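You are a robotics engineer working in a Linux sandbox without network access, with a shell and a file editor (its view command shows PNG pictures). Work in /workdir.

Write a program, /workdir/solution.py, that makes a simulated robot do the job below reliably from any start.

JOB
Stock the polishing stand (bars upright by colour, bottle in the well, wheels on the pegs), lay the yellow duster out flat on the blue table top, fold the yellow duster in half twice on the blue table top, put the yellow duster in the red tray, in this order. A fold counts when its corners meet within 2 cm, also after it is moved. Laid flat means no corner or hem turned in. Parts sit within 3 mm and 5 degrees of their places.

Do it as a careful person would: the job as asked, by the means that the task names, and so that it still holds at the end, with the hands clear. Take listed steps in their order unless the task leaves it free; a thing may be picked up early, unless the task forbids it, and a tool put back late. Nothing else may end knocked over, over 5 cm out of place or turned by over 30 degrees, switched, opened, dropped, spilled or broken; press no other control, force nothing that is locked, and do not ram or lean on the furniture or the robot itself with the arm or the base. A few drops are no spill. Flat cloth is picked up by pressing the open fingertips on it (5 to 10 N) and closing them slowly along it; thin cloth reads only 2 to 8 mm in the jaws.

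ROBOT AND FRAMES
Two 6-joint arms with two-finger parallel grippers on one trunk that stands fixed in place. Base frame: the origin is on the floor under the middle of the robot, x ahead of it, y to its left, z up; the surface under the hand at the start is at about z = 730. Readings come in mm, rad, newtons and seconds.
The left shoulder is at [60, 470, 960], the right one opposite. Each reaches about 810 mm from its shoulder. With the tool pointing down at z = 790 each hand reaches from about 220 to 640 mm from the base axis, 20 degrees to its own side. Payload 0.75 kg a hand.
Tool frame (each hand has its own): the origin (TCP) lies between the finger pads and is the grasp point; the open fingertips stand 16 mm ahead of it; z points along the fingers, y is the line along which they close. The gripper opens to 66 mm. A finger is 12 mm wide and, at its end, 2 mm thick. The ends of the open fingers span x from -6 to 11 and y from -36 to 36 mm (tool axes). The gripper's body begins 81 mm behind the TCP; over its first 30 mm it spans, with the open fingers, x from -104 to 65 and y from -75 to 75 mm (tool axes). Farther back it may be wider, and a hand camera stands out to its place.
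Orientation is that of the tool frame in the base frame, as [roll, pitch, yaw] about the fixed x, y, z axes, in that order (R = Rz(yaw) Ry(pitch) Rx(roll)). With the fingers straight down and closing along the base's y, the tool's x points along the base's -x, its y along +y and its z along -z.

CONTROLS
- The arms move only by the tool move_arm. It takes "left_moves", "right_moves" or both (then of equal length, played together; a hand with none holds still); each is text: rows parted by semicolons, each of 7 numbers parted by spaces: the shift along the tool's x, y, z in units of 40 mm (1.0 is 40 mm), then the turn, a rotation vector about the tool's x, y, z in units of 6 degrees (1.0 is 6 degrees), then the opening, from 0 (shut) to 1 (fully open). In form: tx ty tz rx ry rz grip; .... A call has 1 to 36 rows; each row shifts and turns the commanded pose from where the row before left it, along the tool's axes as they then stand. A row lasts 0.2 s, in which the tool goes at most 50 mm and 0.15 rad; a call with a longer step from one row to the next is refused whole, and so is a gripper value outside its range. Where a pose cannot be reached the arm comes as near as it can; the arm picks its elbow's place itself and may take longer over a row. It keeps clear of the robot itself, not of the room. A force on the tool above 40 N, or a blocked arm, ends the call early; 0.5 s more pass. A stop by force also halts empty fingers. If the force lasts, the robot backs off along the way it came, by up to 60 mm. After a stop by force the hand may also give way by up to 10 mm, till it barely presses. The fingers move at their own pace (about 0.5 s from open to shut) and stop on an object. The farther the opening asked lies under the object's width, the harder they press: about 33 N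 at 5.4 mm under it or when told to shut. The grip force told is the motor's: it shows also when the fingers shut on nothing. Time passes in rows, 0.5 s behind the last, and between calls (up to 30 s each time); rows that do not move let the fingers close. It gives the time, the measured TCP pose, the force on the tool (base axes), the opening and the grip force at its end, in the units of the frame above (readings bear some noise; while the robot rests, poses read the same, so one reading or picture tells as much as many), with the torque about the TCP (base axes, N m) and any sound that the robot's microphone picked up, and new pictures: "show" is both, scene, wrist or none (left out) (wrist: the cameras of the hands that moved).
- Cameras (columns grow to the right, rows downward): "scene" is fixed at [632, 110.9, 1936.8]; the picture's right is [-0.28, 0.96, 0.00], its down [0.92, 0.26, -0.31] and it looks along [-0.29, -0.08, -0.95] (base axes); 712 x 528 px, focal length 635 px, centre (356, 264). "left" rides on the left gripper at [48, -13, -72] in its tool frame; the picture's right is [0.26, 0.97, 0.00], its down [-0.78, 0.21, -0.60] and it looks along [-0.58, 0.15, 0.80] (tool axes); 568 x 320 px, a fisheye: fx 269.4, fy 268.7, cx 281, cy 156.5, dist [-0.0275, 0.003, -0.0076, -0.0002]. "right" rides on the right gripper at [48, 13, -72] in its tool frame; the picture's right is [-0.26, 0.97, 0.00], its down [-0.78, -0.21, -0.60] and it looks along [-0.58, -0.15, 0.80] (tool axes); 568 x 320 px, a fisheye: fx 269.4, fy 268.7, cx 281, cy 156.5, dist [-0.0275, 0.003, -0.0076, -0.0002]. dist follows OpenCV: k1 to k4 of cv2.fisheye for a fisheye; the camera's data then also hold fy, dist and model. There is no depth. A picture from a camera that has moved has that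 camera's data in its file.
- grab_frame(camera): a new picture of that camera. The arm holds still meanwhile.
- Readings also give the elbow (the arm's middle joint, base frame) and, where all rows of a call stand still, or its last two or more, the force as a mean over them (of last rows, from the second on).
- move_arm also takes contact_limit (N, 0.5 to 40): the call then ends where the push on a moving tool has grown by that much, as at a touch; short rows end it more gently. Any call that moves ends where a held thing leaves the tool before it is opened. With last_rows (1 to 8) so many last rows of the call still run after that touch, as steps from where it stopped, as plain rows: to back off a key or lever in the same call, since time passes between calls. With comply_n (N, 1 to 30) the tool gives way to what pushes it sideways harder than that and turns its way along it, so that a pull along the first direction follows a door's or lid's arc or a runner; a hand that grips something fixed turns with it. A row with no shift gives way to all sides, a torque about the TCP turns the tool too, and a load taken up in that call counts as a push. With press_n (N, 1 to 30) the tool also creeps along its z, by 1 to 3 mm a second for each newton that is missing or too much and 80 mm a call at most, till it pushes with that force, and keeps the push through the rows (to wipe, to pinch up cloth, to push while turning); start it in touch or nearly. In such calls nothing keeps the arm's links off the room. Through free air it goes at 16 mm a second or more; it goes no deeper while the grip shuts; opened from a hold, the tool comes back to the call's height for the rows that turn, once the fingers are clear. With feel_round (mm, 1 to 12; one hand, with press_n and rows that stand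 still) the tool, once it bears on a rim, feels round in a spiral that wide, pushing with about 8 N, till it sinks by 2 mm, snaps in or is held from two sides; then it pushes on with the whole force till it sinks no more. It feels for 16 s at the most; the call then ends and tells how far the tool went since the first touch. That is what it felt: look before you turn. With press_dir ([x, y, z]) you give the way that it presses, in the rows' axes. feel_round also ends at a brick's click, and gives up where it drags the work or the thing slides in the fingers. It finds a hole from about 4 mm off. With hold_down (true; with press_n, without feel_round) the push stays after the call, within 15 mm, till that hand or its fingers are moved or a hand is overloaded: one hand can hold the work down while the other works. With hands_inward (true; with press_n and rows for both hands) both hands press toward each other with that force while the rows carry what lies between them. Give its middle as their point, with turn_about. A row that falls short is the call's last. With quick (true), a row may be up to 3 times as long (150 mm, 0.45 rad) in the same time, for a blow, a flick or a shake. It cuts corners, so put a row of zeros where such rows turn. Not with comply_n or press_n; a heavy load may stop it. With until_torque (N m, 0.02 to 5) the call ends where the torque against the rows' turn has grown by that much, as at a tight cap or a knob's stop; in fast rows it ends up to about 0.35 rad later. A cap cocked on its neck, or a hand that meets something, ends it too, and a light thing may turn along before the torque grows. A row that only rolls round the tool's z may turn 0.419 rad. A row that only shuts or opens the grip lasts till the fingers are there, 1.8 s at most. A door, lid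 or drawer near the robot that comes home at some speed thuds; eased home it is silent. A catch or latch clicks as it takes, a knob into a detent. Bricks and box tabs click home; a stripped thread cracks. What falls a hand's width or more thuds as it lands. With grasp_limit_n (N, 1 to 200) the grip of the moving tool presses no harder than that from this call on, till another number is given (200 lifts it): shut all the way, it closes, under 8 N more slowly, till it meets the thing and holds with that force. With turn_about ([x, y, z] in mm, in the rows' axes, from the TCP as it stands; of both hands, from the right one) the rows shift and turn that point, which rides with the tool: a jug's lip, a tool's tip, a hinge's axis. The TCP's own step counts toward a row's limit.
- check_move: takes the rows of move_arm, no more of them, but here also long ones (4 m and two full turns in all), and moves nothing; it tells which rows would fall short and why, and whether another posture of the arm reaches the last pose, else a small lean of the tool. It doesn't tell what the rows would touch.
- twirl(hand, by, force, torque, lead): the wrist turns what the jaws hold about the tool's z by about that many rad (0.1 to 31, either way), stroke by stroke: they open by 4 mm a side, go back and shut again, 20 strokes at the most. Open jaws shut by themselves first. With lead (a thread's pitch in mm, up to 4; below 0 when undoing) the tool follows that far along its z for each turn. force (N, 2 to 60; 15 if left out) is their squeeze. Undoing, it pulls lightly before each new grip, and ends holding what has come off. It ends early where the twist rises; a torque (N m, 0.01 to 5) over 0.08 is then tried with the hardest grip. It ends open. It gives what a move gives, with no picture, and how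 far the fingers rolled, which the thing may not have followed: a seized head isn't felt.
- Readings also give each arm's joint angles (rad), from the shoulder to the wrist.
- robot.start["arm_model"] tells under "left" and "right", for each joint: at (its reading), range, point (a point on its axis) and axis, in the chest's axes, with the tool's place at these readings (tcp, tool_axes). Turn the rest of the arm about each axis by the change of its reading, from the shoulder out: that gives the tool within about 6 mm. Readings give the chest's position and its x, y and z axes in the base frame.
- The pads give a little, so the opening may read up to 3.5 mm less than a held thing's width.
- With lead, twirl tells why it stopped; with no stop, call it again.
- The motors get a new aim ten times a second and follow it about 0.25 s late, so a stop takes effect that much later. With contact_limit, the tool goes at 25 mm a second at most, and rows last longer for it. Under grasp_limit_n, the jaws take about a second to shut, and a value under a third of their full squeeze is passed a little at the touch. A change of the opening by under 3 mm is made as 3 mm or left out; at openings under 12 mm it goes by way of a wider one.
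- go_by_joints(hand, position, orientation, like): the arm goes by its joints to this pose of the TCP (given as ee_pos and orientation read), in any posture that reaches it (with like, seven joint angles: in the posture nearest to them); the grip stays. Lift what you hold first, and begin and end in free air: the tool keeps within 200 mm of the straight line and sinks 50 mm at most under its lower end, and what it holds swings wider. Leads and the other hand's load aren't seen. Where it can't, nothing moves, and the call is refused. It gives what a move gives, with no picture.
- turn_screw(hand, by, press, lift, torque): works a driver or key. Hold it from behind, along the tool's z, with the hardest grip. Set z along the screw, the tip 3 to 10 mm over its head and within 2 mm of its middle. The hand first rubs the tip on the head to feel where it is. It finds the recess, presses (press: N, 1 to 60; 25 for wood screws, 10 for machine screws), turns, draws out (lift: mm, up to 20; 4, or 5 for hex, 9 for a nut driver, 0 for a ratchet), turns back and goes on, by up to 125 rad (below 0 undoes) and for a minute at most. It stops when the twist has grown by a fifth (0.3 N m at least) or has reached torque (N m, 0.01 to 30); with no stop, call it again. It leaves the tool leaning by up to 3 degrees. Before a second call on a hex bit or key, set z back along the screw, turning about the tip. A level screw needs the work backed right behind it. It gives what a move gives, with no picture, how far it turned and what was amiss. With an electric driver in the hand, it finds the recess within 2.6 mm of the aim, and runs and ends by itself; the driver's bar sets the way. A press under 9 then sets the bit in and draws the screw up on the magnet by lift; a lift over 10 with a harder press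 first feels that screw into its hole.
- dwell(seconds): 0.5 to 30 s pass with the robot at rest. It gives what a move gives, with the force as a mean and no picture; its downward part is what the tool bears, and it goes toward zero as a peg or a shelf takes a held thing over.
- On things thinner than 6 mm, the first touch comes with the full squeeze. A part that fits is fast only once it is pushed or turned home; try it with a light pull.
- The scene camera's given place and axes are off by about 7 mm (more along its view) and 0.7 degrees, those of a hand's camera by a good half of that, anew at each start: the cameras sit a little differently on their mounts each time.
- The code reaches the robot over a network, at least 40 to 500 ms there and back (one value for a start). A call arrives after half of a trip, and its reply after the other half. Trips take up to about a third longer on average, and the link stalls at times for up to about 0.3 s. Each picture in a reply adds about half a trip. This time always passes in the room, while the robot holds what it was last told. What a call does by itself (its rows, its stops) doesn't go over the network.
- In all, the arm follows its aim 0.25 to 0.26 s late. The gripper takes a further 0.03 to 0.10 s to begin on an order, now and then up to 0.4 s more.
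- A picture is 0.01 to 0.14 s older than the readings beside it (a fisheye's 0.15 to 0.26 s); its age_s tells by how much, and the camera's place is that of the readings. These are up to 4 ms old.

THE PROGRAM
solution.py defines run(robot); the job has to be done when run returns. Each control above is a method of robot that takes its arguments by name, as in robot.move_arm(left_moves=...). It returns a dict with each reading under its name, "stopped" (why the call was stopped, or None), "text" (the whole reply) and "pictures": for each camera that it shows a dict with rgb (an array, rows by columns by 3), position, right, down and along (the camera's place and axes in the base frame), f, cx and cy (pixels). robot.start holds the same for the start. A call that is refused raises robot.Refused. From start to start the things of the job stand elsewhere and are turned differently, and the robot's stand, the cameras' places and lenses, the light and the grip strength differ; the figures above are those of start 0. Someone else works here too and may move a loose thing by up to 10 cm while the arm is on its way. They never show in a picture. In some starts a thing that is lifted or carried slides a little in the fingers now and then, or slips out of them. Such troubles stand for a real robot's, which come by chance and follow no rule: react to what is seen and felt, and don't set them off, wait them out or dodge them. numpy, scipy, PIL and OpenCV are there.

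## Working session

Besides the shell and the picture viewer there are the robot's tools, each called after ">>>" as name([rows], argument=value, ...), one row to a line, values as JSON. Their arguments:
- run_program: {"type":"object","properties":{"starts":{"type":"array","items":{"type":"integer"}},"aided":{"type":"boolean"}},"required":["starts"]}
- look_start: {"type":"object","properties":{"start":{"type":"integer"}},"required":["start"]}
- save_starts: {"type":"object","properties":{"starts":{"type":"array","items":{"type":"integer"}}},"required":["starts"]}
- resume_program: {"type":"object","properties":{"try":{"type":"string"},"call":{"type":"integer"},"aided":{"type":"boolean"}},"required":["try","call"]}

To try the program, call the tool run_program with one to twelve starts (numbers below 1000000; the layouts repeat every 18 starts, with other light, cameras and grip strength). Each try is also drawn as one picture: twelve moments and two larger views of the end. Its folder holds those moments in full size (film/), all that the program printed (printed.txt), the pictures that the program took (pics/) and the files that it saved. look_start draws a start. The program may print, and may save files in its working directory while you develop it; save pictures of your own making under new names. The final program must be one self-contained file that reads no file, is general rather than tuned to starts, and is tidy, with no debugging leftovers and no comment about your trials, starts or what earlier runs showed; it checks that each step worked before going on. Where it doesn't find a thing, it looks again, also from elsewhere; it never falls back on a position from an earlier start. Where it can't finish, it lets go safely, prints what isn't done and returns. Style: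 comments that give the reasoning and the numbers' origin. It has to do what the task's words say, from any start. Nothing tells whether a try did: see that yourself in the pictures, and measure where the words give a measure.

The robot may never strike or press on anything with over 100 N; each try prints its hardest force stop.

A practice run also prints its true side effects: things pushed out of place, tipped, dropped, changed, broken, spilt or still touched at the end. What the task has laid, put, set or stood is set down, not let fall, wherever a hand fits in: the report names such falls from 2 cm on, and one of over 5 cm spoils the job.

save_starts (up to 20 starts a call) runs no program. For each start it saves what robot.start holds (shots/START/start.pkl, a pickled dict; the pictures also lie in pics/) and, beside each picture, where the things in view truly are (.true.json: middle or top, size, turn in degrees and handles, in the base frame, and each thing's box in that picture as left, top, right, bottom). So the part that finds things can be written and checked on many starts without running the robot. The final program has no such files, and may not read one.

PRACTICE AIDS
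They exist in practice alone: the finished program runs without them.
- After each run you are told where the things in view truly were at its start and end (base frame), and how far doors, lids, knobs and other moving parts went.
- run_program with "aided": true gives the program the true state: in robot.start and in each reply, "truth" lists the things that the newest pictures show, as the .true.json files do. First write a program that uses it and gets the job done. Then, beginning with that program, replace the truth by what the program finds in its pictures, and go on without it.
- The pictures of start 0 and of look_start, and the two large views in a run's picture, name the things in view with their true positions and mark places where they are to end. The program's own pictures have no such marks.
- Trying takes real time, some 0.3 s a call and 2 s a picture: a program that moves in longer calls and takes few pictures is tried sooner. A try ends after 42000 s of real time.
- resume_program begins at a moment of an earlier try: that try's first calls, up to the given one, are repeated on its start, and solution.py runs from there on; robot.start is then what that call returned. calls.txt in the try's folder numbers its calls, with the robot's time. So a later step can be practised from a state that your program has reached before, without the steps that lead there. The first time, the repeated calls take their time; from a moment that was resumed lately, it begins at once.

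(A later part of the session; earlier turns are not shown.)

>>> resume_program(try="019_start4", call=218, aided=true)

```text
start 4: the program ran to its end; ended at 865 s after 147 calls; force stops 0; side effects: duster is still touched; picture: runs/025_start4/film.png
truly, at the start (base frame, mm): compound bar middle [313.0, -194.0, 766.0], turned -53.0 degrees; compound bar middle [411.0, -243.0, 766.0], turned 65.0 degrees; compound bar middle [345.0, 22.0, 766.0], turned -35.0 degrees; felt wheel middle [321.0, -43.0, 739.0], turned -92.0 degrees; felt wheel middle [394.0, -142.0, 739.0], turned 127.0 degrees; felt wheel middle [308.0, -267.0, 739.0], turned -152.0 degrees; polish bottle middle [435.0, -299.0, 770.0], turned -135.0 degrees; yellow duster middle [404.0, 155.0, 745.0], its own corners [[432.0, 129.0, 731.0], [417.0, 13.0, 736.0], [339.0, 176.0, 763.0], [452.0, 263.0, 731.0]], 30% lying open; blue table top top [493.0, 130.0, 730.0], turned 90.0 degrees; red tray top [450.0, 425.0, 734.0], turned 90.0 degrees; red tray middle [450.0, 425.0, 742.0], turned -90.0 degrees
truly, at the end (base frame, mm): compound bar middle [562.0, -92.0, 774.0], turned 90.0 degrees; compound bar middle [562.0, -152.0, 774.0], turned -89.0 degrees; compound bar middle [563.0, -211.0, 774.0], turned -89.0 degrees; felt wheel middle [501.0, -180.0, 747.0], turned -134.0 degrees; felt wheel middle [500.0, -264.0, 747.0], turned 91.0 degrees; felt wheel middle [500.0, -96.0, 747.0], turned -168.0 degrees; polish bottle middle [561.0, -280.0, 778.0], turned -92.0 degrees; yellow duster middle [365.0, 277.0, 807.0], its own corners [[378.0, 299.0, 755.0], [366.0, 285.0, 850.0], [315.0, 195.0, 731.0], [306.0, 222.0, 751.0]], 19% lying open; blue table top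 top [493.0, 130.0, 730.0], turned 90.0 degrees; red tray top [450.0, 425.0, 734.0], turned 90.0 degrees; brown spares box left lid wing middle [332.0, -635.0, 731.0], turned to 0.0 degrees (shut 90.0, open 0.0); red tray middle [450.0, 425.0, 742.0], turned -90.0 degrees; brown spares box left back ear middle [322.0, -745.0, 731.0], turned to 0.0 degrees (shut 90.0, open 0.0); brown spares box lid middle [428.0, -638.0, 731.0], turned to 0.0 degrees (shut 90.0, open 0.0); brown spares box back wall middle [428.0, -745.0, 731.0], turned to -0.0 degrees (shut 90.0, open 0.0); brown spares box lid flap middle [428.0, -537.0, 731.0], turned to 0.0 degrees (shut 90.0, open 0.0)
truly, parts that move: brown spares box left lid wing turns from 90 (shut) to 0 (open) degrees: 0 at the start, 0 to 0 on the way, 0 at the end; brown spares box left back ear turns from 90 (shut) to 0 (open) degrees: 0 at the start, 0 to 0 on the way, 0 at the end; brown spares box lid turns from 90 (shut) to 0 (open) degrees: 0 at the start, 0 to 0 on the way, 0 at the end; brown spares box lid flap turns from 90 (shut) to 0 (open) degrees: 0 at the start, 0 to 0 on the way, 0 at the end; brown spares box back wall turns from 90 (shut) to 0 (open) degrees: -0 at the start, -0 to -0 on the way, -0 at the end; brown spares box left side turns from 90 (shut) to 0 (open) degrees: 0 at the start, 0 to 0 on the way, 0 at the end
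```

```bash
cd /workdir && python3 dev/lg.py 025 '^(?!.*(pressed|pinched [lr]|CHECKP))' 200; python3 dev/sv.py 6 1.7 025:all
```

```text
== 025_start4
0 resumed /workdir/runs/019_start4/ck218.pkl 0.53
218 bed [417 119]
219 SPREAD? [[508,-26,14],[288,-11,5],[301,277,14],[478,198,2]] sides [221,288,194,226] top 24 open 0.80
219 RECT [249 289] 43 263 [([523,-19],94,11),([293,-11],92,1.2),([296,279],92,2.7)]
229 LOST hem ['take_corner','pinch','check_hold']
233 SPREAD? [[507,-25,15],[279,2,7],[307,269,21],[472,198,2]] sides [230,269,181,226] top 22 open 0.81
233 RECT [253. 291] 51 264 [([282,1],94,0.8),([538,-26],92,1.9),([297,278],94,3.8)]
243 LOST hem ['take_corner','pinch','check_hold']
247 SPREAD? [[500,-24,16],[270,7,6],[299,270,25],[467,197,2]] sides [232,265,185,224] top 25 open 0.80
247 RECT [254 287] 52 262 [([297,276],91,1.7),([276,5],95,0.9),([529,-27],95,1.7),([478,271],129,1.0)]
247 spots [470 246] [453 2.8]
258 CARRY TIGHT right 3.44 0.05
260 laid [[435,-17,1],[311,-25,7],[301,264,16],[480,186,16]] sides [124,289,195,208] top 28 open 0.59
260 DID turn
264 SPREAD? [[433,-19,1],[310,-25,6],[301,262,17],[478,187,19]] sides [123,287,192,212] top 26 open 0.61
264 RECT [175 288] 15 226 [([488,-17],89,1.1),([316,-26],94,1.1),([297,267],89,2.4),([498,246],94,2.3)]
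275 STOP stopped in row 4 (right hand): the held thing left the tool; the comma
275 LOST hem ['lay_out','hoist','carry']
280 SPREAD? [[427,-21,1],[293,-6,9],[308,271,18],[480,188,15]] sides [135,278,191,216] top 24 open 0.57
280 RECT [173 276] 6.18 219 [([314,263],91,3.2),([298,-8],87,0.6),([475,-24],89,1.0),([492,249],99,2.7)]
291 STOP stopped in row 3 (right hand): the held thing left the tool; the comma
291 LOST hem ['lay_out','hoist','carry']
296 SPREAD? [[423,-21,1],[285,7,5],[313,277,20],[481,187,13]] sides [141,272,191,216] top 25 open 0.54
296 RECT [169 278] 12 214 [([316,271],78,5.9),([291,6],87,1.1),([469,-25],89,1.1),([493,248],99,2.8)]
303 hung! [[317,-146,306],[326,-242,244],[357,-180,59],[394,-242,89]] sides [115,198,78,249] top 395 open 0.12
305 trailed [[420,214,83],[303,256,57],[337,93,11],[418,136,1]] sides [127,173,92,113] top 184 open 0.31
305 END [342. 90] 87 1.37 0.94
315 hung! [[385,-183,41],[376,-247,93],[332,-249,383],[325,-272,250]] sides [83,293,135,235] top 391 open 0.12
317 trailed [[350,117,4],[410,201,1],[429,273,150],[442,303,54]] sides [103,167,101,213] top 198 open 0.21
317 END [268 128. ] 83 3.01 2.20
324 tauten 258 279 [-4.4 -4.3 -3.3]
325 tauten 279 288 [-7.8 -3.9 -3.1]
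326 tent [[215,74,157],[256,146,112],[415,329,241],[324,335,127]] sides [94,275,146,284] top 284 open 0.14
332 triangle [[391,-49,1],[386,54,5],[619,209,5],[484,225,3]] sides [103,280,136,289] top 102 open 0.35
332 APEX [485 229] 82 2.62 262 2.43
337 LOST anew ['take_neighbour','take_corner','pinch','check_hold']
342 SPREAD? [[383,-37,1],[386,56,5],[615,211,4],[485,223,1]] sides [93,277,131,279] top 47 open 0.37
342 RECT [121 277] 35 176 [([622,210],61,4.2),([388,-35],58,4.0),([462,-38],144,9.5),([487,227],83,2.8),([398,53],163,3.3)]
349 hung! [[410,-204,131],[322,-233,25],[373,-169,163],[361,-203,368]] sides [141,160,208,242] top 401 open 0.18
351 trailed [[394,167,10],[349,50,4],[379,160,10],[366,302,180]] sides [125,114,222,219] top 194 open 0.40
351 END [324 22] 100 1.60 1.80
361 hung! [[398,-208,204],[334,-221,316],[368,-214,151],[390,-198,93]] sides [130,169,64,112] top 394 open 0.14
365 Traceback (most recent call last):
 File "solution.py",line 2156,in run
 cloth = w.spread(7); note('FLAT')
 File "solution.py",line 1979,in spread
 self.take_diagonal(by_hem)
 ~~~~~~~~~~~~~~~~~~^^^^^^^^
 File "solution.py",line 1858,in take_diagonal
 cloth,end = self.trail()
 ~~~~~~~~~~^^
 File "solution.py",line 1846,in trail
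 cloth = self.duster()
 File "solution.py",line 1784,in duster
 raise Failed("the duster was not found")
<run_path>.Failed: the duster was not found
```

```bash
cd /workdir && python3 dev/lg.py 025 '(pressed|pinched [lr])' 200
```

```text
== 025_start4
223 pressed left [315 258 732] [ 1. -1. 2.3] [-0.9 1.6 12] lean 0.00
224 pinched left [ 0.9 -1.2 2.4] [-0.9 0.9 9.3] 4.40
228 pressed right [314 10 729] [ 1.5 2.5 -0.4] [-4.2 -6.6 12] lean 0.00
229 pinched right [ 1.3 3.3 -0.3] [-0.8 -0.6 7.9] 0.00
237 pressed left [317 255 732] [ 2.5 -2.1 2.2] [-2.2 1.9 11] lean 0.00
238 pinched left [ 2.3 -2.6 2.2] [-2.5 2.1 8.7] 3.00
242 pressed right [305 19 729] [ 1.2 2.1 -0.5] [-4.2 -7.6 12] lean 0.00
243 pinched right [ 1.8 3.7 -0.7] [2.7 4.2 9.1] 0.00
251 pressed left [474. 243 733] [ 3.3 -2.3 3.4] [-5.7 3.1 9. ] lean 10
252 pinched left [ 5.4 -2.6 3.5] [-4.7 2.4 8.7] 4.80
256 pressed right [456 6.9 731] [2.4 3.9 1.6] [-5.7 -6.7 9. ] lean 15
257 pinched right [4.1 6. 1.6] [-1.2 -2. 8.2] 3.00
268 pressed left [315 247 732] [-0.3 0.1 2.2] [-4.4 2.8 8.3] lean 0.00
269 pinched left [ 1.1 -0.9 2.3] [-1.3 1.7 10] 2.60
273 pressed right [334 -2.1 729] [ 0.6 3.1 -0.3] [-4.5 -6.2 11] lean 0.00
274 pinched right [ 0.9 5.1 -0.3] [1.6 2. 7.4] 4.10
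284 pressed left [332 242 732] [ 0.5 -0.3 2.2] [-3.3 3.1 10] lean 0.00
285 pinched left [ 1.4 -1.6 2.4] [-4.5 2.4 9.3] 3.30
289 pressed right [318 12 729] [ 0.1 3.2 -0.4] [-3.8 -6.7 9.6] lean 0.00
290 pinched right [ 0.9 4.2 -0.4] [-3.9 -5.7 9. ] 2.60
300 pressed left [453 -7.3 735] [ 2.2 -2.7 5.8] [-7.5 8.7 8. ] lean 10
301 pinched left [ 0.8 -6.4 5.5] [-5.7 4.9 9.1] 2.20
312 pressed left [283 131 733] [-0. -1.7 3.4] [-2.4 2.9 10] lean 0.00
313 pinched left [ 1.2 -1.8 3.9] [-2.8 5.7 8.8] 8.50
321 pressed right [293 147 731] [3.8 3.7 1.9] [ -4.5 -10 7.8] lean 25
322 pinched right [5.5 5.6 2.1] [ -4.1 -10 9.7] 3.00
336 pressed left [491 203 732] [-0.2 0.6 2.2] [-7.9 4.7 8.8] lean 0.00
337 pinched left [0.8 0.2 2.3] [-1.6 2.4 9.3] 0.00
346 pressed left [494 200 731] [ 0.7 -0.2 1.9] [-6.1 4.5 10] lean 0.00
347 pinched left [ 2. -0.7 1.9] [-1.5 1.1 9.3] 3.30
358 pressed left [328 104 733] [ 0.6 -1. 3.4] [-4.3 4.9 9.9] lean 0.00
359 pinched left [-0.6 -3.1 3.6] [-3.2 2.7 9.9] 4.10
```

View /workdir/v/a.png

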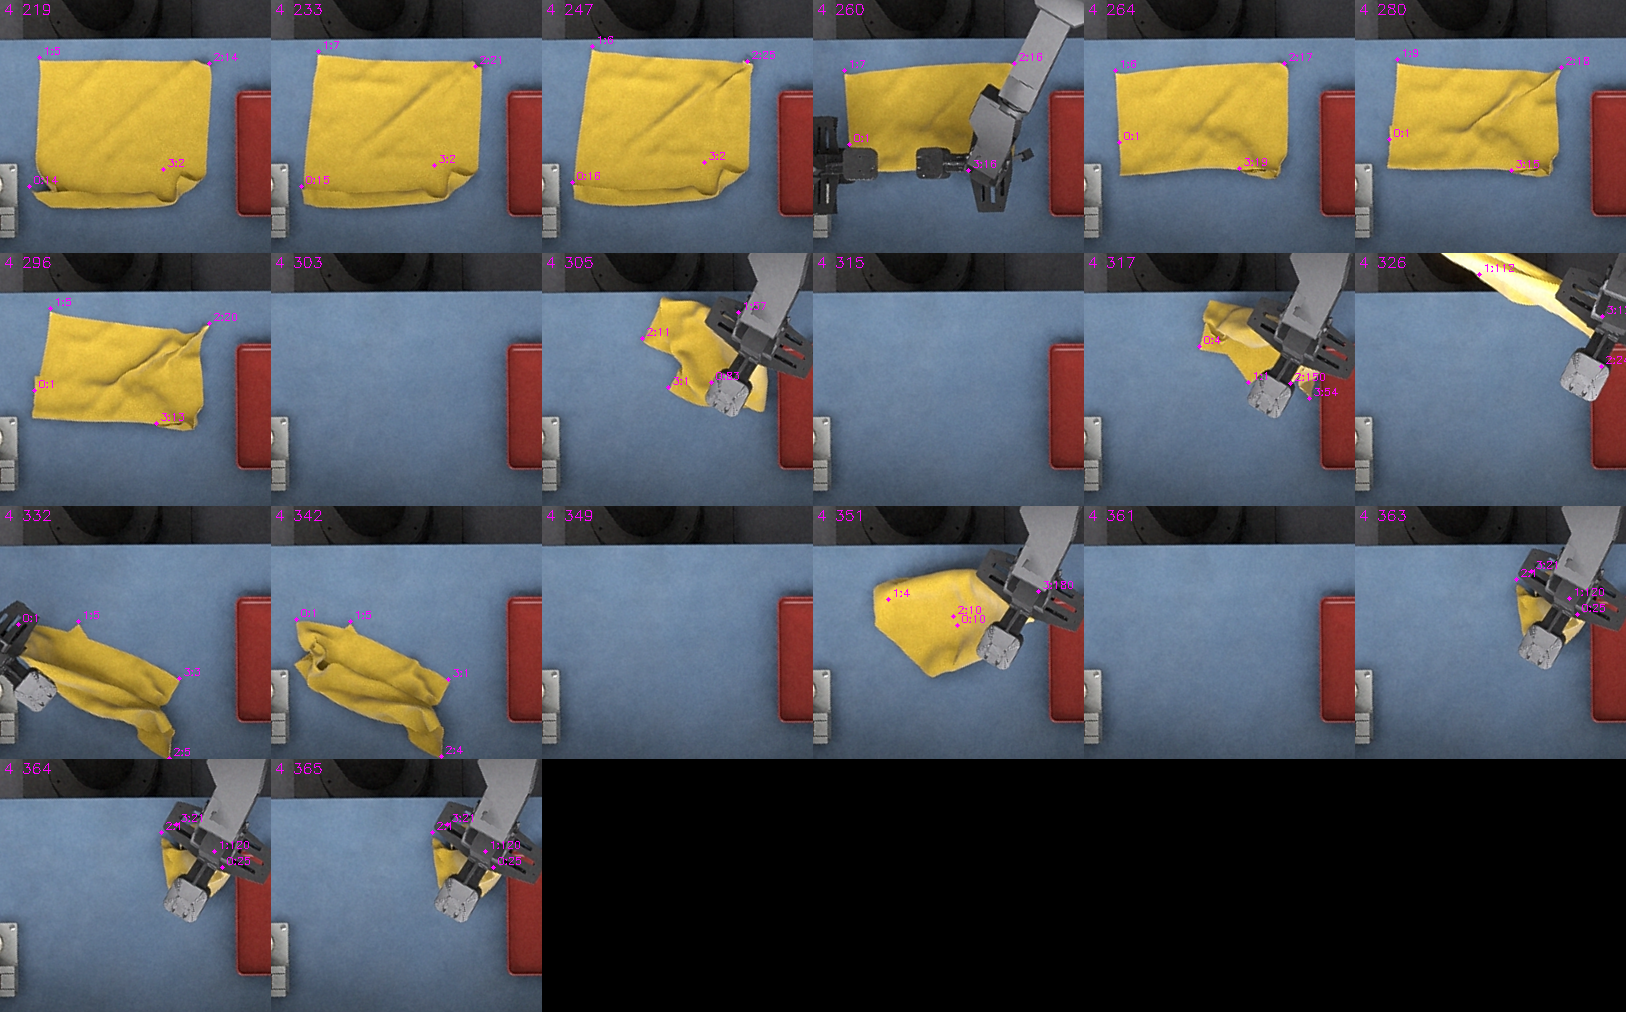

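```bash
cd /workdir
python3 - <<'E'
import glob,re
for d in sorted(glob.glob('runs/01[4-9]*')+glob.glob('runs/02*')):
    out=''
    for l in open(d+'/out.txt'):
        m=re.search(r'pinched (left|right) .* ([\d.]+)$',l)
        if m: out+=' %s%s'%(m.group(1)[0].upper(),m.group(2)[:3])
        if 'held thing' in l: out+='(slip %s r%s)'%(re.search(r'\((\w)',l).group(1),re.search(r'row (\d+)',l).group(1))
    print(d[5:],out)
E
sed -n 1,40p runs/025_start4/calls.txt | cut -c1-400 | tail -32 | head -14; grep -n "^22[5-9]" runs/025_start4/calls.txt | cut -c1-700
```

```text
014_start0  L2.6 R2.6
015_start3  L2.2
016_start0  L4.6 R4.5 L2.9
017_start3  L2.7 R2.4(slip r r5)
018_start0 
019_start12  L3.8 R0.0 L3.4 R3.4 L8.8 L4.2 R2.5 L3.1 R2.1 L5.0 R2.9
019_start17  L4.1 R2.6 L3.6 L4.8 R4.8 L4.2(slip l r4) L1.2 R3.6 L4.9 L2.2 R2.4 L3.7
019_start2  L2.2 R2.8 L2.5 L3.1 R6.8 L4.3 R6.8 L4.7 L1.9 R2.8 L0.0 L0.9
019_start4  L4.1 R2.6(slip l r4) L12. L3.7 R3.7 L4.1 L3.3 R4.4 L1.9 L5.2 L3.0 R3.7 L0.0
019_start6  L3.0 L2.7 R8.7 L2.3 L0.0 L2.7 R5.3 L2.3 R1.9 L3.4 R2.7 L2.7
019_start9  L2.2 R1.9 L1.8 L5.0 L2.9 R4.2 L0.0 L4.5 R1.8 L4.6 L3.5 R2.9 L0.0
020_start4  L3.7 R3.0 L3.7 R4.1 L3.0 R2.2(slip r r10) L3.3
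021_start4  L2.6 R3.0 L3.7
022_start4  L3.7
023_start4  L3.7
024_start4  L3.7 L6.7 L3.0 R1.9 L4.4(slip l r4) L3.0 R3.3 L2.6 R3.0 L7.0 R3.3
025_start4  L4.4 R0.0 L3.0 R0.0 L4.8 R3.0 L2.6 R4.1(slip r r4) L3.3 R2.6(slip r r3) L2.2 L8.5 R3.0 L0.0 L3.3 L4.1
9 24.3 s move_arm
10 24.5 s grab_frame
11 27.5 s move_arm
12 27.7 s grab_frame
13 33.4 s move_arm
14 40.3 s move_arm
15 40.5 s grab_frame
16 43.7 s move_arm
17 44.1 s grab_frame
18 48.0 s move_arm
19 48.2 s grab_frame
20 51.7 s move_arm
21 52.0 s grab_frame
22 56.4 s move_arm
225:225 460.1 s move_arm
226:226 462.1 s move_arm
227:227 463.0 s move_arm
228:228 465.0 s move_arm
229:229 466.9 s move_arm
```

```bash
cd /workdir && cat > dev/main_p1.py <<'E'
def rolled(pose, a):
    p = pose(PINCH); R = pose.R @ rot([a * DEG, 0, 0]); return Pose(p - R @ PINCH, R)
def run(robot):
    w = restore(Folder, robot, resumed(robot))
    try:
        for arm, spot, yaws in ((w.right, (330, -120), (45, 135)), (w.left, (300, 310), (-45, -120))):
            for yaw in yaws:
                base = tips_at(at(spot, 0), yaw * DEG, 0.)
                w.fly(arm, base.raised(40), opening=66)
                for a, op in ((-2, 66), (0, 66), (2, 66), (0, 0)):
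                    pose = rolled(base, a)
                    w.go(arm, pose.raised(18), speed=15, opening=op); w.play({arm: [pose.raised(9)]}); w.press(arm, 6, 8)
                    note('touch', arm.name, yaw, a, op, 'z %.2f' % (tips(arm)[2] - TABLE_Z), 'tilt %.2f' % np.degrees(np.arcsin(arm.pose.R[2, 1])), arm.force)
                w.go(arm, base.raised(110), opening=36)
            w.park(arm)
    except Exception:
        note(traceback.format_exc())
E
./b.sh main_p1
```

```text
(no output)
```

>>> resume_program(try="019_start4", call=218, aided=true)

```text
start 4: the program ran to its end; ended at 542 s after 58 calls; force stops 0; side effects: none; picture: runs/026_start4/film.png
truly, at the start (base frame, mm): compound bar middle [313.0, -194.0, 766.0], turned -53.0 degrees; compound bar middle [411.0, -243.0, 766.0], turned 65.0 degrees; compound bar middle [345.0, 22.0, 766.0], turned -35.0 degrees; felt wheel middle [321.0, -43.0, 739.0], turned -92.0 degrees; felt wheel middle [394.0, -142.0, 739.0], turned 127.0 degrees; felt wheel middle [308.0, -267.0, 739.0], turned -152.0 degrees; polish bottle middle [435.0, -299.0, 770.0], turned -135.0 degrees; yellow duster middle [404.0, 155.0, 745.0], its own corners [[432.0, 129.0, 731.0], [417.0, 13.0, 736.0], [339.0, 176.0, 763.0], [452.0, 263.0, 731.0]], 30% lying open; blue table top top [493.0, 130.0, 730.0], turned 90.0 degrees; red tray top [450.0, 425.0, 734.0], turned 90.0 degrees; red tray middle [450.0, 425.0, 742.0], turned -90.0 degrees
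truly, at the end (base frame, mm): compound bar middle [562.0, -92.0, 774.0], turned 90.0 degrees; compound bar middle [562.0, -152.0, 774.0], turned -89.0 degrees; compound bar middle [563.0, -211.0, 774.0], turned -89.0 degrees; felt wheel middle [501.0, -180.0, 747.0], turned -134.0 degrees; felt wheel middle [500.0, -264.0, 747.0], turned 91.0 degrees; felt wheel middle [500.0, -96.0, 747.0], turned -168.0 degrees; polish bottle middle [561.0, -280.0, 778.0], turned -92.0 degrees; yellow duster middle [428.0, 126.0, 733.0], its own corners [[508.0, -26.0, 744.0], [288.0, -11.0, 735.0], [301.0, 277.0, 744.0], [478.0, 198.0, 732.0]], 80% lying open; blue table top top [493.0, 130.0, 730.0], turned 90.0 degrees; red tray top [450.0, 425.0, 734.0], turned 90.0 degrees; brown spares box left lid wing middle [332.0, -635.0, 731.0], turned to 0.0 degrees (shut 90.0, open 0.0); white tray middle [192.0, 732.0, 740.0], turned 0.0 degrees; brown spares box left back ear middle [322.0, -745.0, 731.0], turned to 0.0 degrees (shut 90.0, open 0.0); brown spares box lid middle [428.0, -638.0, 731.0], turned to 0.0 degrees (shut 90.0, open 0.0); brown spares box lid flap middle [428.0, -537.0, 731.0], turned to 0.0 degrees (shut 90.0, open 0.0); brown spares box back wall middle [428.0, -745.0, 731.0], turned to -0.0 degrees (shut 90.0, open 0.0)
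truly, parts that move: brown spares box left lid wing turns from 90 (shut) to 0 (open) degrees: 0 at the start, 0 to 0 on the way, 0 at the end; brown spares box left back ear turns from 90 (shut) to 0 (open) degrees: 0 at the start, 0 to 0 on the way, 0 at the end; brown spares box lid turns from 90 (shut) to 0 (open) degrees: 0 at the start, 0 to 0 on the way, 0 at the end; brown spares box lid flap turns from 90 (shut) to 0 (open) degrees: 0 at the start, 0 to 0 on the way, 0 at the end; brown spares box back wall turns from 90 (shut) to 0 (open) degrees: -0 at the start, -0 to -0 on the way, -0 at the end
```

```bash
cd /workdir && cat runs/026*/out.txt
```

```text
[0 0s 0w] resumed /workdir/runs/019_start4/ck218.pkl 0.53
[222 448s 5w] touch right 45 -2 66 z 0.28 tilt 2.01 [-5.6 -7.6 15.5]
[225 452s 8w] touch right 45 0 66 z -0.90 tilt -0.22 [-4.8 -7.3 15.7]
[228 456s 10w] touch right 45 2 66 z 0.12 tilt -2.20 [-6.3 -9.1 13.6]
[231 460s 13w] touch right 45 0 0 z -1.13 tilt 0.12 [ -8.9 -10.6  15.2]
[236 471s 19w] touch right 135 -2 66 z 0.11 tilt 2.19 [ -7.  -10.8  15. ]
[239 475s 21w] touch right 135 0 66 z -1.00 tilt -0.05 [-1.6 -2.9 15.7]
[242 479s 23w] touch right 135 2 66 z -0.05 tilt -1.72 [-4.6 -6.1 11.7]
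[245 483s 26w] touch right 135 0 0 z -1.29 tilt -0.16 [-6.5 -9.4 16.5]
[251 499s 35w] touch left -45 -2 66 z 1.88 tilt 1.72 [-1.7  1.7 18.8]
[254 503s 37w] touch left -45 0 66 z 0.71 tilt 0.06 [-6.   5.1 18.9]
[257 508s 40w] touch left -45 2 66 z 1.95 tilt -2.23 [-6.7  5.1 16. ]
[260 512s 42w] touch left -45 0 0 z 0.60 tilt 0.01 [-1.7  1.6 18.9]
[265 522s 48w] touch left -120 -2 66 z 1.93 tilt 2.07 [-1.2  1.9 23.5]
[268 526s 51w] touch left -120 0 66 z 0.69 tilt -0.06 [-7.   5.6 17.1]
[271 530s 53w] touch left -120 2 66 z 1.78 tilt -1.78 [-3.9  2.4 17.6]
[274 534s 56w] touch left -120 0 0 z 0.69 tilt -0.41 [-3.7  3.  20. ]
```

```bash
cd /workdir
ls runs/020_start4/v*.pkl | xargs -n1 basename | tr '\n' ' '; python3 dev/raw.py 3 1.1 022:279,288 020:235,236,256,257
```

```text
v219.pkl v232.pkl v234.pkl v235.pkl v236.pkl v240.pkl v253.pkl v255.pkl v256.pkl v257.pkl v265.pkl v278.pkl v283.pkl 
```

View /workdir/v/a.png

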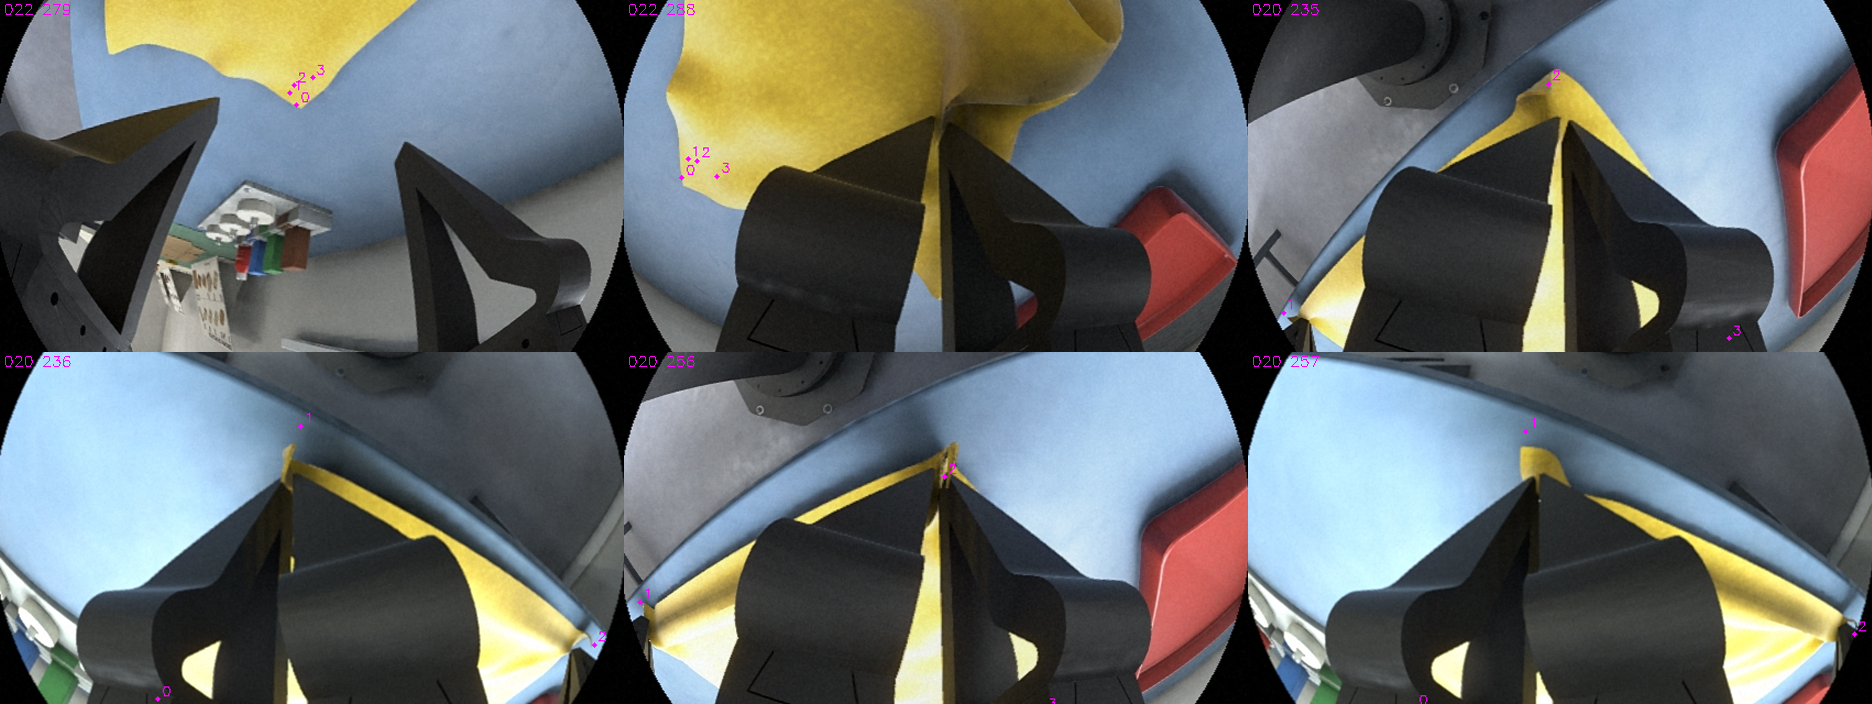

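```bash
cd /workdir && cat > dev/main_p2.py <<'E'
def run(robot):
    w = restore(Folder, robot, resumed(robot))
    for v in (1, 2, 1, 2, 4, 1, 2, 4):
        try:
            cloth = w.duster(); c = cloth_truth(w, 'state'); note('flat', cloth.flat(), cloth.frame()[2], cloth.area ** .5, [round(float(k.doubt), 1) for k in cloth.corners()]); checkpoint(w)
            note('TRIAL', v)
            for arm, (p, inward), side in zip(w.arms, near_pair(c), (1, -1)):
                deep = rot_z(side * 45 * DEG)[:2, :2] @ inward; along = rot_z(-side * 45 * DEG)[:2, :2] @ inward
                spot, ridge, span = {1: (p + 28 * along + 16 * deep, deep, 44), 2: (p + 36 * inward, inward, 50), 4: (p + 24 * along + 16 * deep, deep, 36)}[v]
                pose = w.pinch_pose(arm, spot, ridge, span=span)
                w.pinch(arm, pose, span); arm.slant = attitude(pose)[0] - angle_of(inward)
            w.lay_out()
        except Lost:
            note('LOST')
        w.release()
    cloth = w.duster(); c = cloth_truth(w, 'state')
E
./b.sh main_p2
```

```text
(no output)
```

>>> resume_program(try="019_start4", call=218, aided=true)

```text
start 4: the program ran to its end; ended at 900 s after 150 calls; force stops 0; side effects: none; picture: runs/027_start4/film.png
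truly, at the start (base frame, mm): compound bar middle [313.0, -194.0, 766.0], turned -53.0 degrees; compound bar middle [411.0, -243.0, 766.0], turned 65.0 degrees; compound bar middle [345.0, 22.0, 766.0], turned -35.0 degrees; felt wheel middle [321.0, -43.0, 739.0], turned -92.0 degrees; felt wheel middle [394.0, -142.0, 739.0], turned 127.0 degrees; felt wheel middle [308.0, -267.0, 739.0], turned -152.0 degrees; polish bottle middle [435.0, -299.0, 770.0], turned -135.0 degrees; yellow duster middle [404.0, 155.0, 745.0], its own corners [[432.0, 129.0, 731.0], [417.0, 13.0, 736.0], [339.0, 176.0, 763.0], [452.0, 263.0, 731.0]], 30% lying open; blue table top top [493.0, 130.0, 730.0], turned 90.0 degrees; red tray top [450.0, 425.0, 734.0], turned 90.0 degrees; red tray middle [450.0, 425.0, 742.0], turned -90.0 degrees
truly, at the end (base frame, mm): compound bar middle [562.0, -92.0, 774.0], turned 90.0 degrees; compound bar middle [562.0, -152.0, 774.0], turned -89.0 degrees; compound bar middle [563.0, -211.0, 774.0], turned -89.0 degrees; felt wheel middle [501.0, -180.0, 747.0], turned -134.0 degrees; felt wheel middle [500.0, -264.0, 747.0], turned 91.0 degrees; felt wheel middle [500.0, -96.0, 747.0], turned -168.0 degrees; polish bottle middle [561.0, -280.0, 778.0], turned -92.0 degrees; yellow duster middle [415.0, 110.0, 732.0], its own corners [[539.0, -49.0, 734.0], [258.0, -13.0, 731.0], [282.0, 263.0, 736.0], [537.0, 211.0, 731.0]], 95% lying open; blue table top top [493.0, 130.0, 730.0], turned 90.0 degrees; red tray top [450.0, 425.0, 734.0], turned 90.0 degrees; brown spares box left lid wing middle [332.0, -635.0, 731.0], turned to 0.0 degrees (shut 90.0, open 0.0); white tray middle [192.0, 732.0, 740.0], turned 0.0 degrees; brown spares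 box left back ear middle [322.0, -745.0, 731.0], turned to 0.0 degrees (shut 90.0, open 0.0); brown spares box lid middle [428.0, -638.0, 731.0], turned to 0.0 degrees (shut 90.0, open 0.0); brown spares box lid flap middle [428.0, -537.0, 731.0], turned to 0.0 degrees (shut 90.0, open 0.0); brown spares box back wall middle [428.0, -745.0, 731.0], turned to -0.0 degrees (shut 90.0, open 0.0)
truly, parts that move: brown spares box left lid wing turns from 90 (shut) to 0 (open) degrees: 0 at the start, 0 to 0 on the way, 0 at the end; brown spares box left back ear turns from 90 (shut) to 0 (open) degrees: 0 at the start, 0 to 0 on the way, 0 at the end; brown spares box lid turns from 90 (shut) to 0 (open) degrees: 0 at the start, 0 to 0 on the way, 0 at the end; brown spares box lid flap turns from 90 (shut) to 0 (open) degrees: 0 at the start, 0 to 0 on the way, 0 at the end; brown spares box back wall turns from 90 (shut) to 0 (open) degrees: -0 at the start, -0 to -0 on the way, -0 at the end
```

```bash
cd /workdir && python3 dev/lg.py 027 '^(?!.*(pressed|CHECKP))' 150; python3 dev/sv.py 5 1.4 027:tag=state
```

```text
== 027_start4
0 resumed /workdir/runs/019_start4/ck218.pkl 0.53
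219 state [[508,-26,14],[288,-11,5],[301,277,14],[478,198,2]] sides [221,288,194,226] top 24 open 0.80
219 flat False [249 289] 263 [6.3,0.8,1.5]
219 TRIAL 1
224 pinched left [1.7 0.2 2.5] [-2.8 3. 9.4] 3.00
229 pinched right [ 2.1 5.1 -0.8] [-2. -2.9 9.1] 3.70
231 tauten 220 227 [16 -9.8 5. ]
232 sheet [[638,-38,72],[580,7,273],[570,257,263],[609,241,44]] sides [214,250,223,282] top 308 open 0.17
232 run 320 227 [ 45. -45.]
234 laid [[550,-28,7],[273,-6,20],[275,246,22],[554,261,1]] sides [278,252,280,289] top 46 open 0.90
239 state [[554,-29,7],[268,-23,2],[267,258,10],[552,261,1]] sides [286,281,285,290] top 13 open 0.96
239 flat False [289 292] 289 [2.9,1,0.7,1]
239 TRIAL 2
244 pinched left [-1.7 -0.2 2.8] [-1.3 1.7 10] 3.30
249 pinched right [ 0.3 2.9 -0.1] [-1. -2.5 10] 3.00
251 tauten 219 229 [14 -6.4 3.3]
252 sheet [[628,-17,69],[582,15,271],[573,276,302],[584,263,69]] sides [210,263,234,283] top 316 open 0.14
252 run 320 229 [ 0. -0.]
254 laid [[540,-42,5],[270,-11,1],[285,258,33],[518,227,1]] sides [272,271,237,270] top 38 open 0.85
258 state [[540,-42,5],[253,-5,1],[273,262,15],[517,225,1]] sides [289,268,247,268] top 22 open 0.91
258 flat False [280 291] 281 [2.4,1.4,0.9,4.4]
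258 TRIAL 1
263 pinched left [-0.3 -0.9 2.4] [-1.9 1.8 8.6] 4.10
268 pinched right [ 1.4 4.9 -0.7] [-0.8 0.2 8.3] 5.90
270 tauten 200 212 [15 -9.6 4.9]
271 sheet [[606,-19,65],[585,26,271],[567,240,300],[591,256,67]] sides [212,217,235,275] top 321 open 0.14
271 run 320 212 [ 45. -45.]
273 laid [[531,-49,1],[276,10,26],[283,227,22],[534,210,1]] sides [263,217,252,259] top 39 open 0.86
277 state [[531,-49,1],[248,-2,1],[279,249,6],[532,211,1]] sides [287,253,256,260] top 26 open 0.93
277 flat False [287 290] 283 [3.3,3.7,1.2,5.3]
277 TRIAL 2
282 pinched left [ 3.3 -2.9 2.2] [-2.4 2.6 8.7] 3.70
287 pinched right [ 0.2 1.9 -0.2] [-2. -3.9 7.9] 4.80
289 tauten 192 199 [14. -6.8 3.9]
290 sheet [[599,0,67],[574,22,293],[572,269,281],[597,248,80]] sides [228,247,204,248] top 314 open 0.15
290 run 320 199 [0. 0.]
292 laid [[539,-32,2],[285,9,30],[285,257,18],[519,220,1]] sides [259,248,238,253] top 33 open 0.81
296 state [[538,-33,1],[259,3,11],[270,267,10],[518,223,1]] sides [281,264,252,257] top 20 open 0.90
296 flat False [281 287] 279 [3,1,0.7,4.8]
296 TRIAL 4
301 pinched left [ 1.6 -1.5 2.2] [-0.8 0.2 8.3] 3.30
306 pinched right [ 1.1 4.5 -1.1] [-1.4 -3.4 7.3] 10
308 tauten 207 216 [15 -9.8 4.5]
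309 sheet [[609,24,26],[569,16,274],[567,240,294],[593,277,84]] sides [251,225,215,260] top 324 open 0.14
309 run 320 216 [ 45. -45.]
311 laid [[549,-37,2],[276,1,34],[279,228,17],[532,228,1]] sides [277,228,254,266] top 39 open 0.89
315 state [[549,-37,2],[262,-9,1],[274,249,6],[528,227,1]] sides [288,258,255,265] top 25 open 0.93
315 flat False [288. 290] 283 [3.2,0.8,1.1,5.3]
315 TRIAL 1
320 pinched left [ 0.1 -0.9 2.5] [-0.3 1.1 9.1] 4.10
325 pinched right [ 3. 6.5 -0.9] [-0.7 -0.5 8.4] 4.80
325 CARRY TIGHT right 33 -0.04
327 tauten 188 200 [ 15 -10 5.5]
328 sheet [[638,-14,68],[581,30,269],[582,235,280],[588,248,63]] sides [214,205,217,267] top 311 open 0.12
328 run 320 200 [ 45. -45.]
328 CARRY TIGHT right 49 -0.11
330 laid [[536,-49,3],[275,11,23],[293,231,1],[541,213,1]] sides [269,222,249,262] top 35 open 0.88
334 state [[536,-49,3],[253,-4,1],[291,238,1],[541,213,1]] sides [287,245,251,262] top 29 open 0.93
334 flat False [284 293] 283 [2.7,0.8,5.2,5.1]
334 TRIAL 2
339 pinched left [ 0.8 -3.4 2.4] [-2.5 1.7 9.1] 3.00
344 pinched right [-1.7 -7.4 25] [ 0.2 -4.2 2.6] 0.00
344 LOST
348 state [[535,-49,3],[251,8,1],[282,271,10],[532,215,1]] sides [290,265,256,264] top 17 open 0.92
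348 flat False [285 291] 283 [2.8,4,0.7,4.9]
348 TRIAL 4
353 pinched left [ 1.7 -2.8 2.4] [-2.6 1.6 9.1] 3.30
358 pinched right [ 0.3 4.2 -0.7] [-1.2 -3.4 8.7] 3.70
360 tauten 209 227 [14 -8.6 4.9]
361 tauten 227 228 [14 -9.9 4.3]
362 sheet [[606,-14,61],[587,22,271],[573,256,279],[588,258,69]] sides [214,235,211,273] top 313 open 0.12
362 run 320 228 [ 45. -45.]
364 laid [[539,-49,4],[277,4,23],[283,243,4],[539,210,1]] sides [268,240,258,259] top 38 open 0.91
368 state [[539,-49,4],[258,-13,1],[282,263,6],[537,211,1]] sides [283,277,260,260] top 16 open 0.95
```

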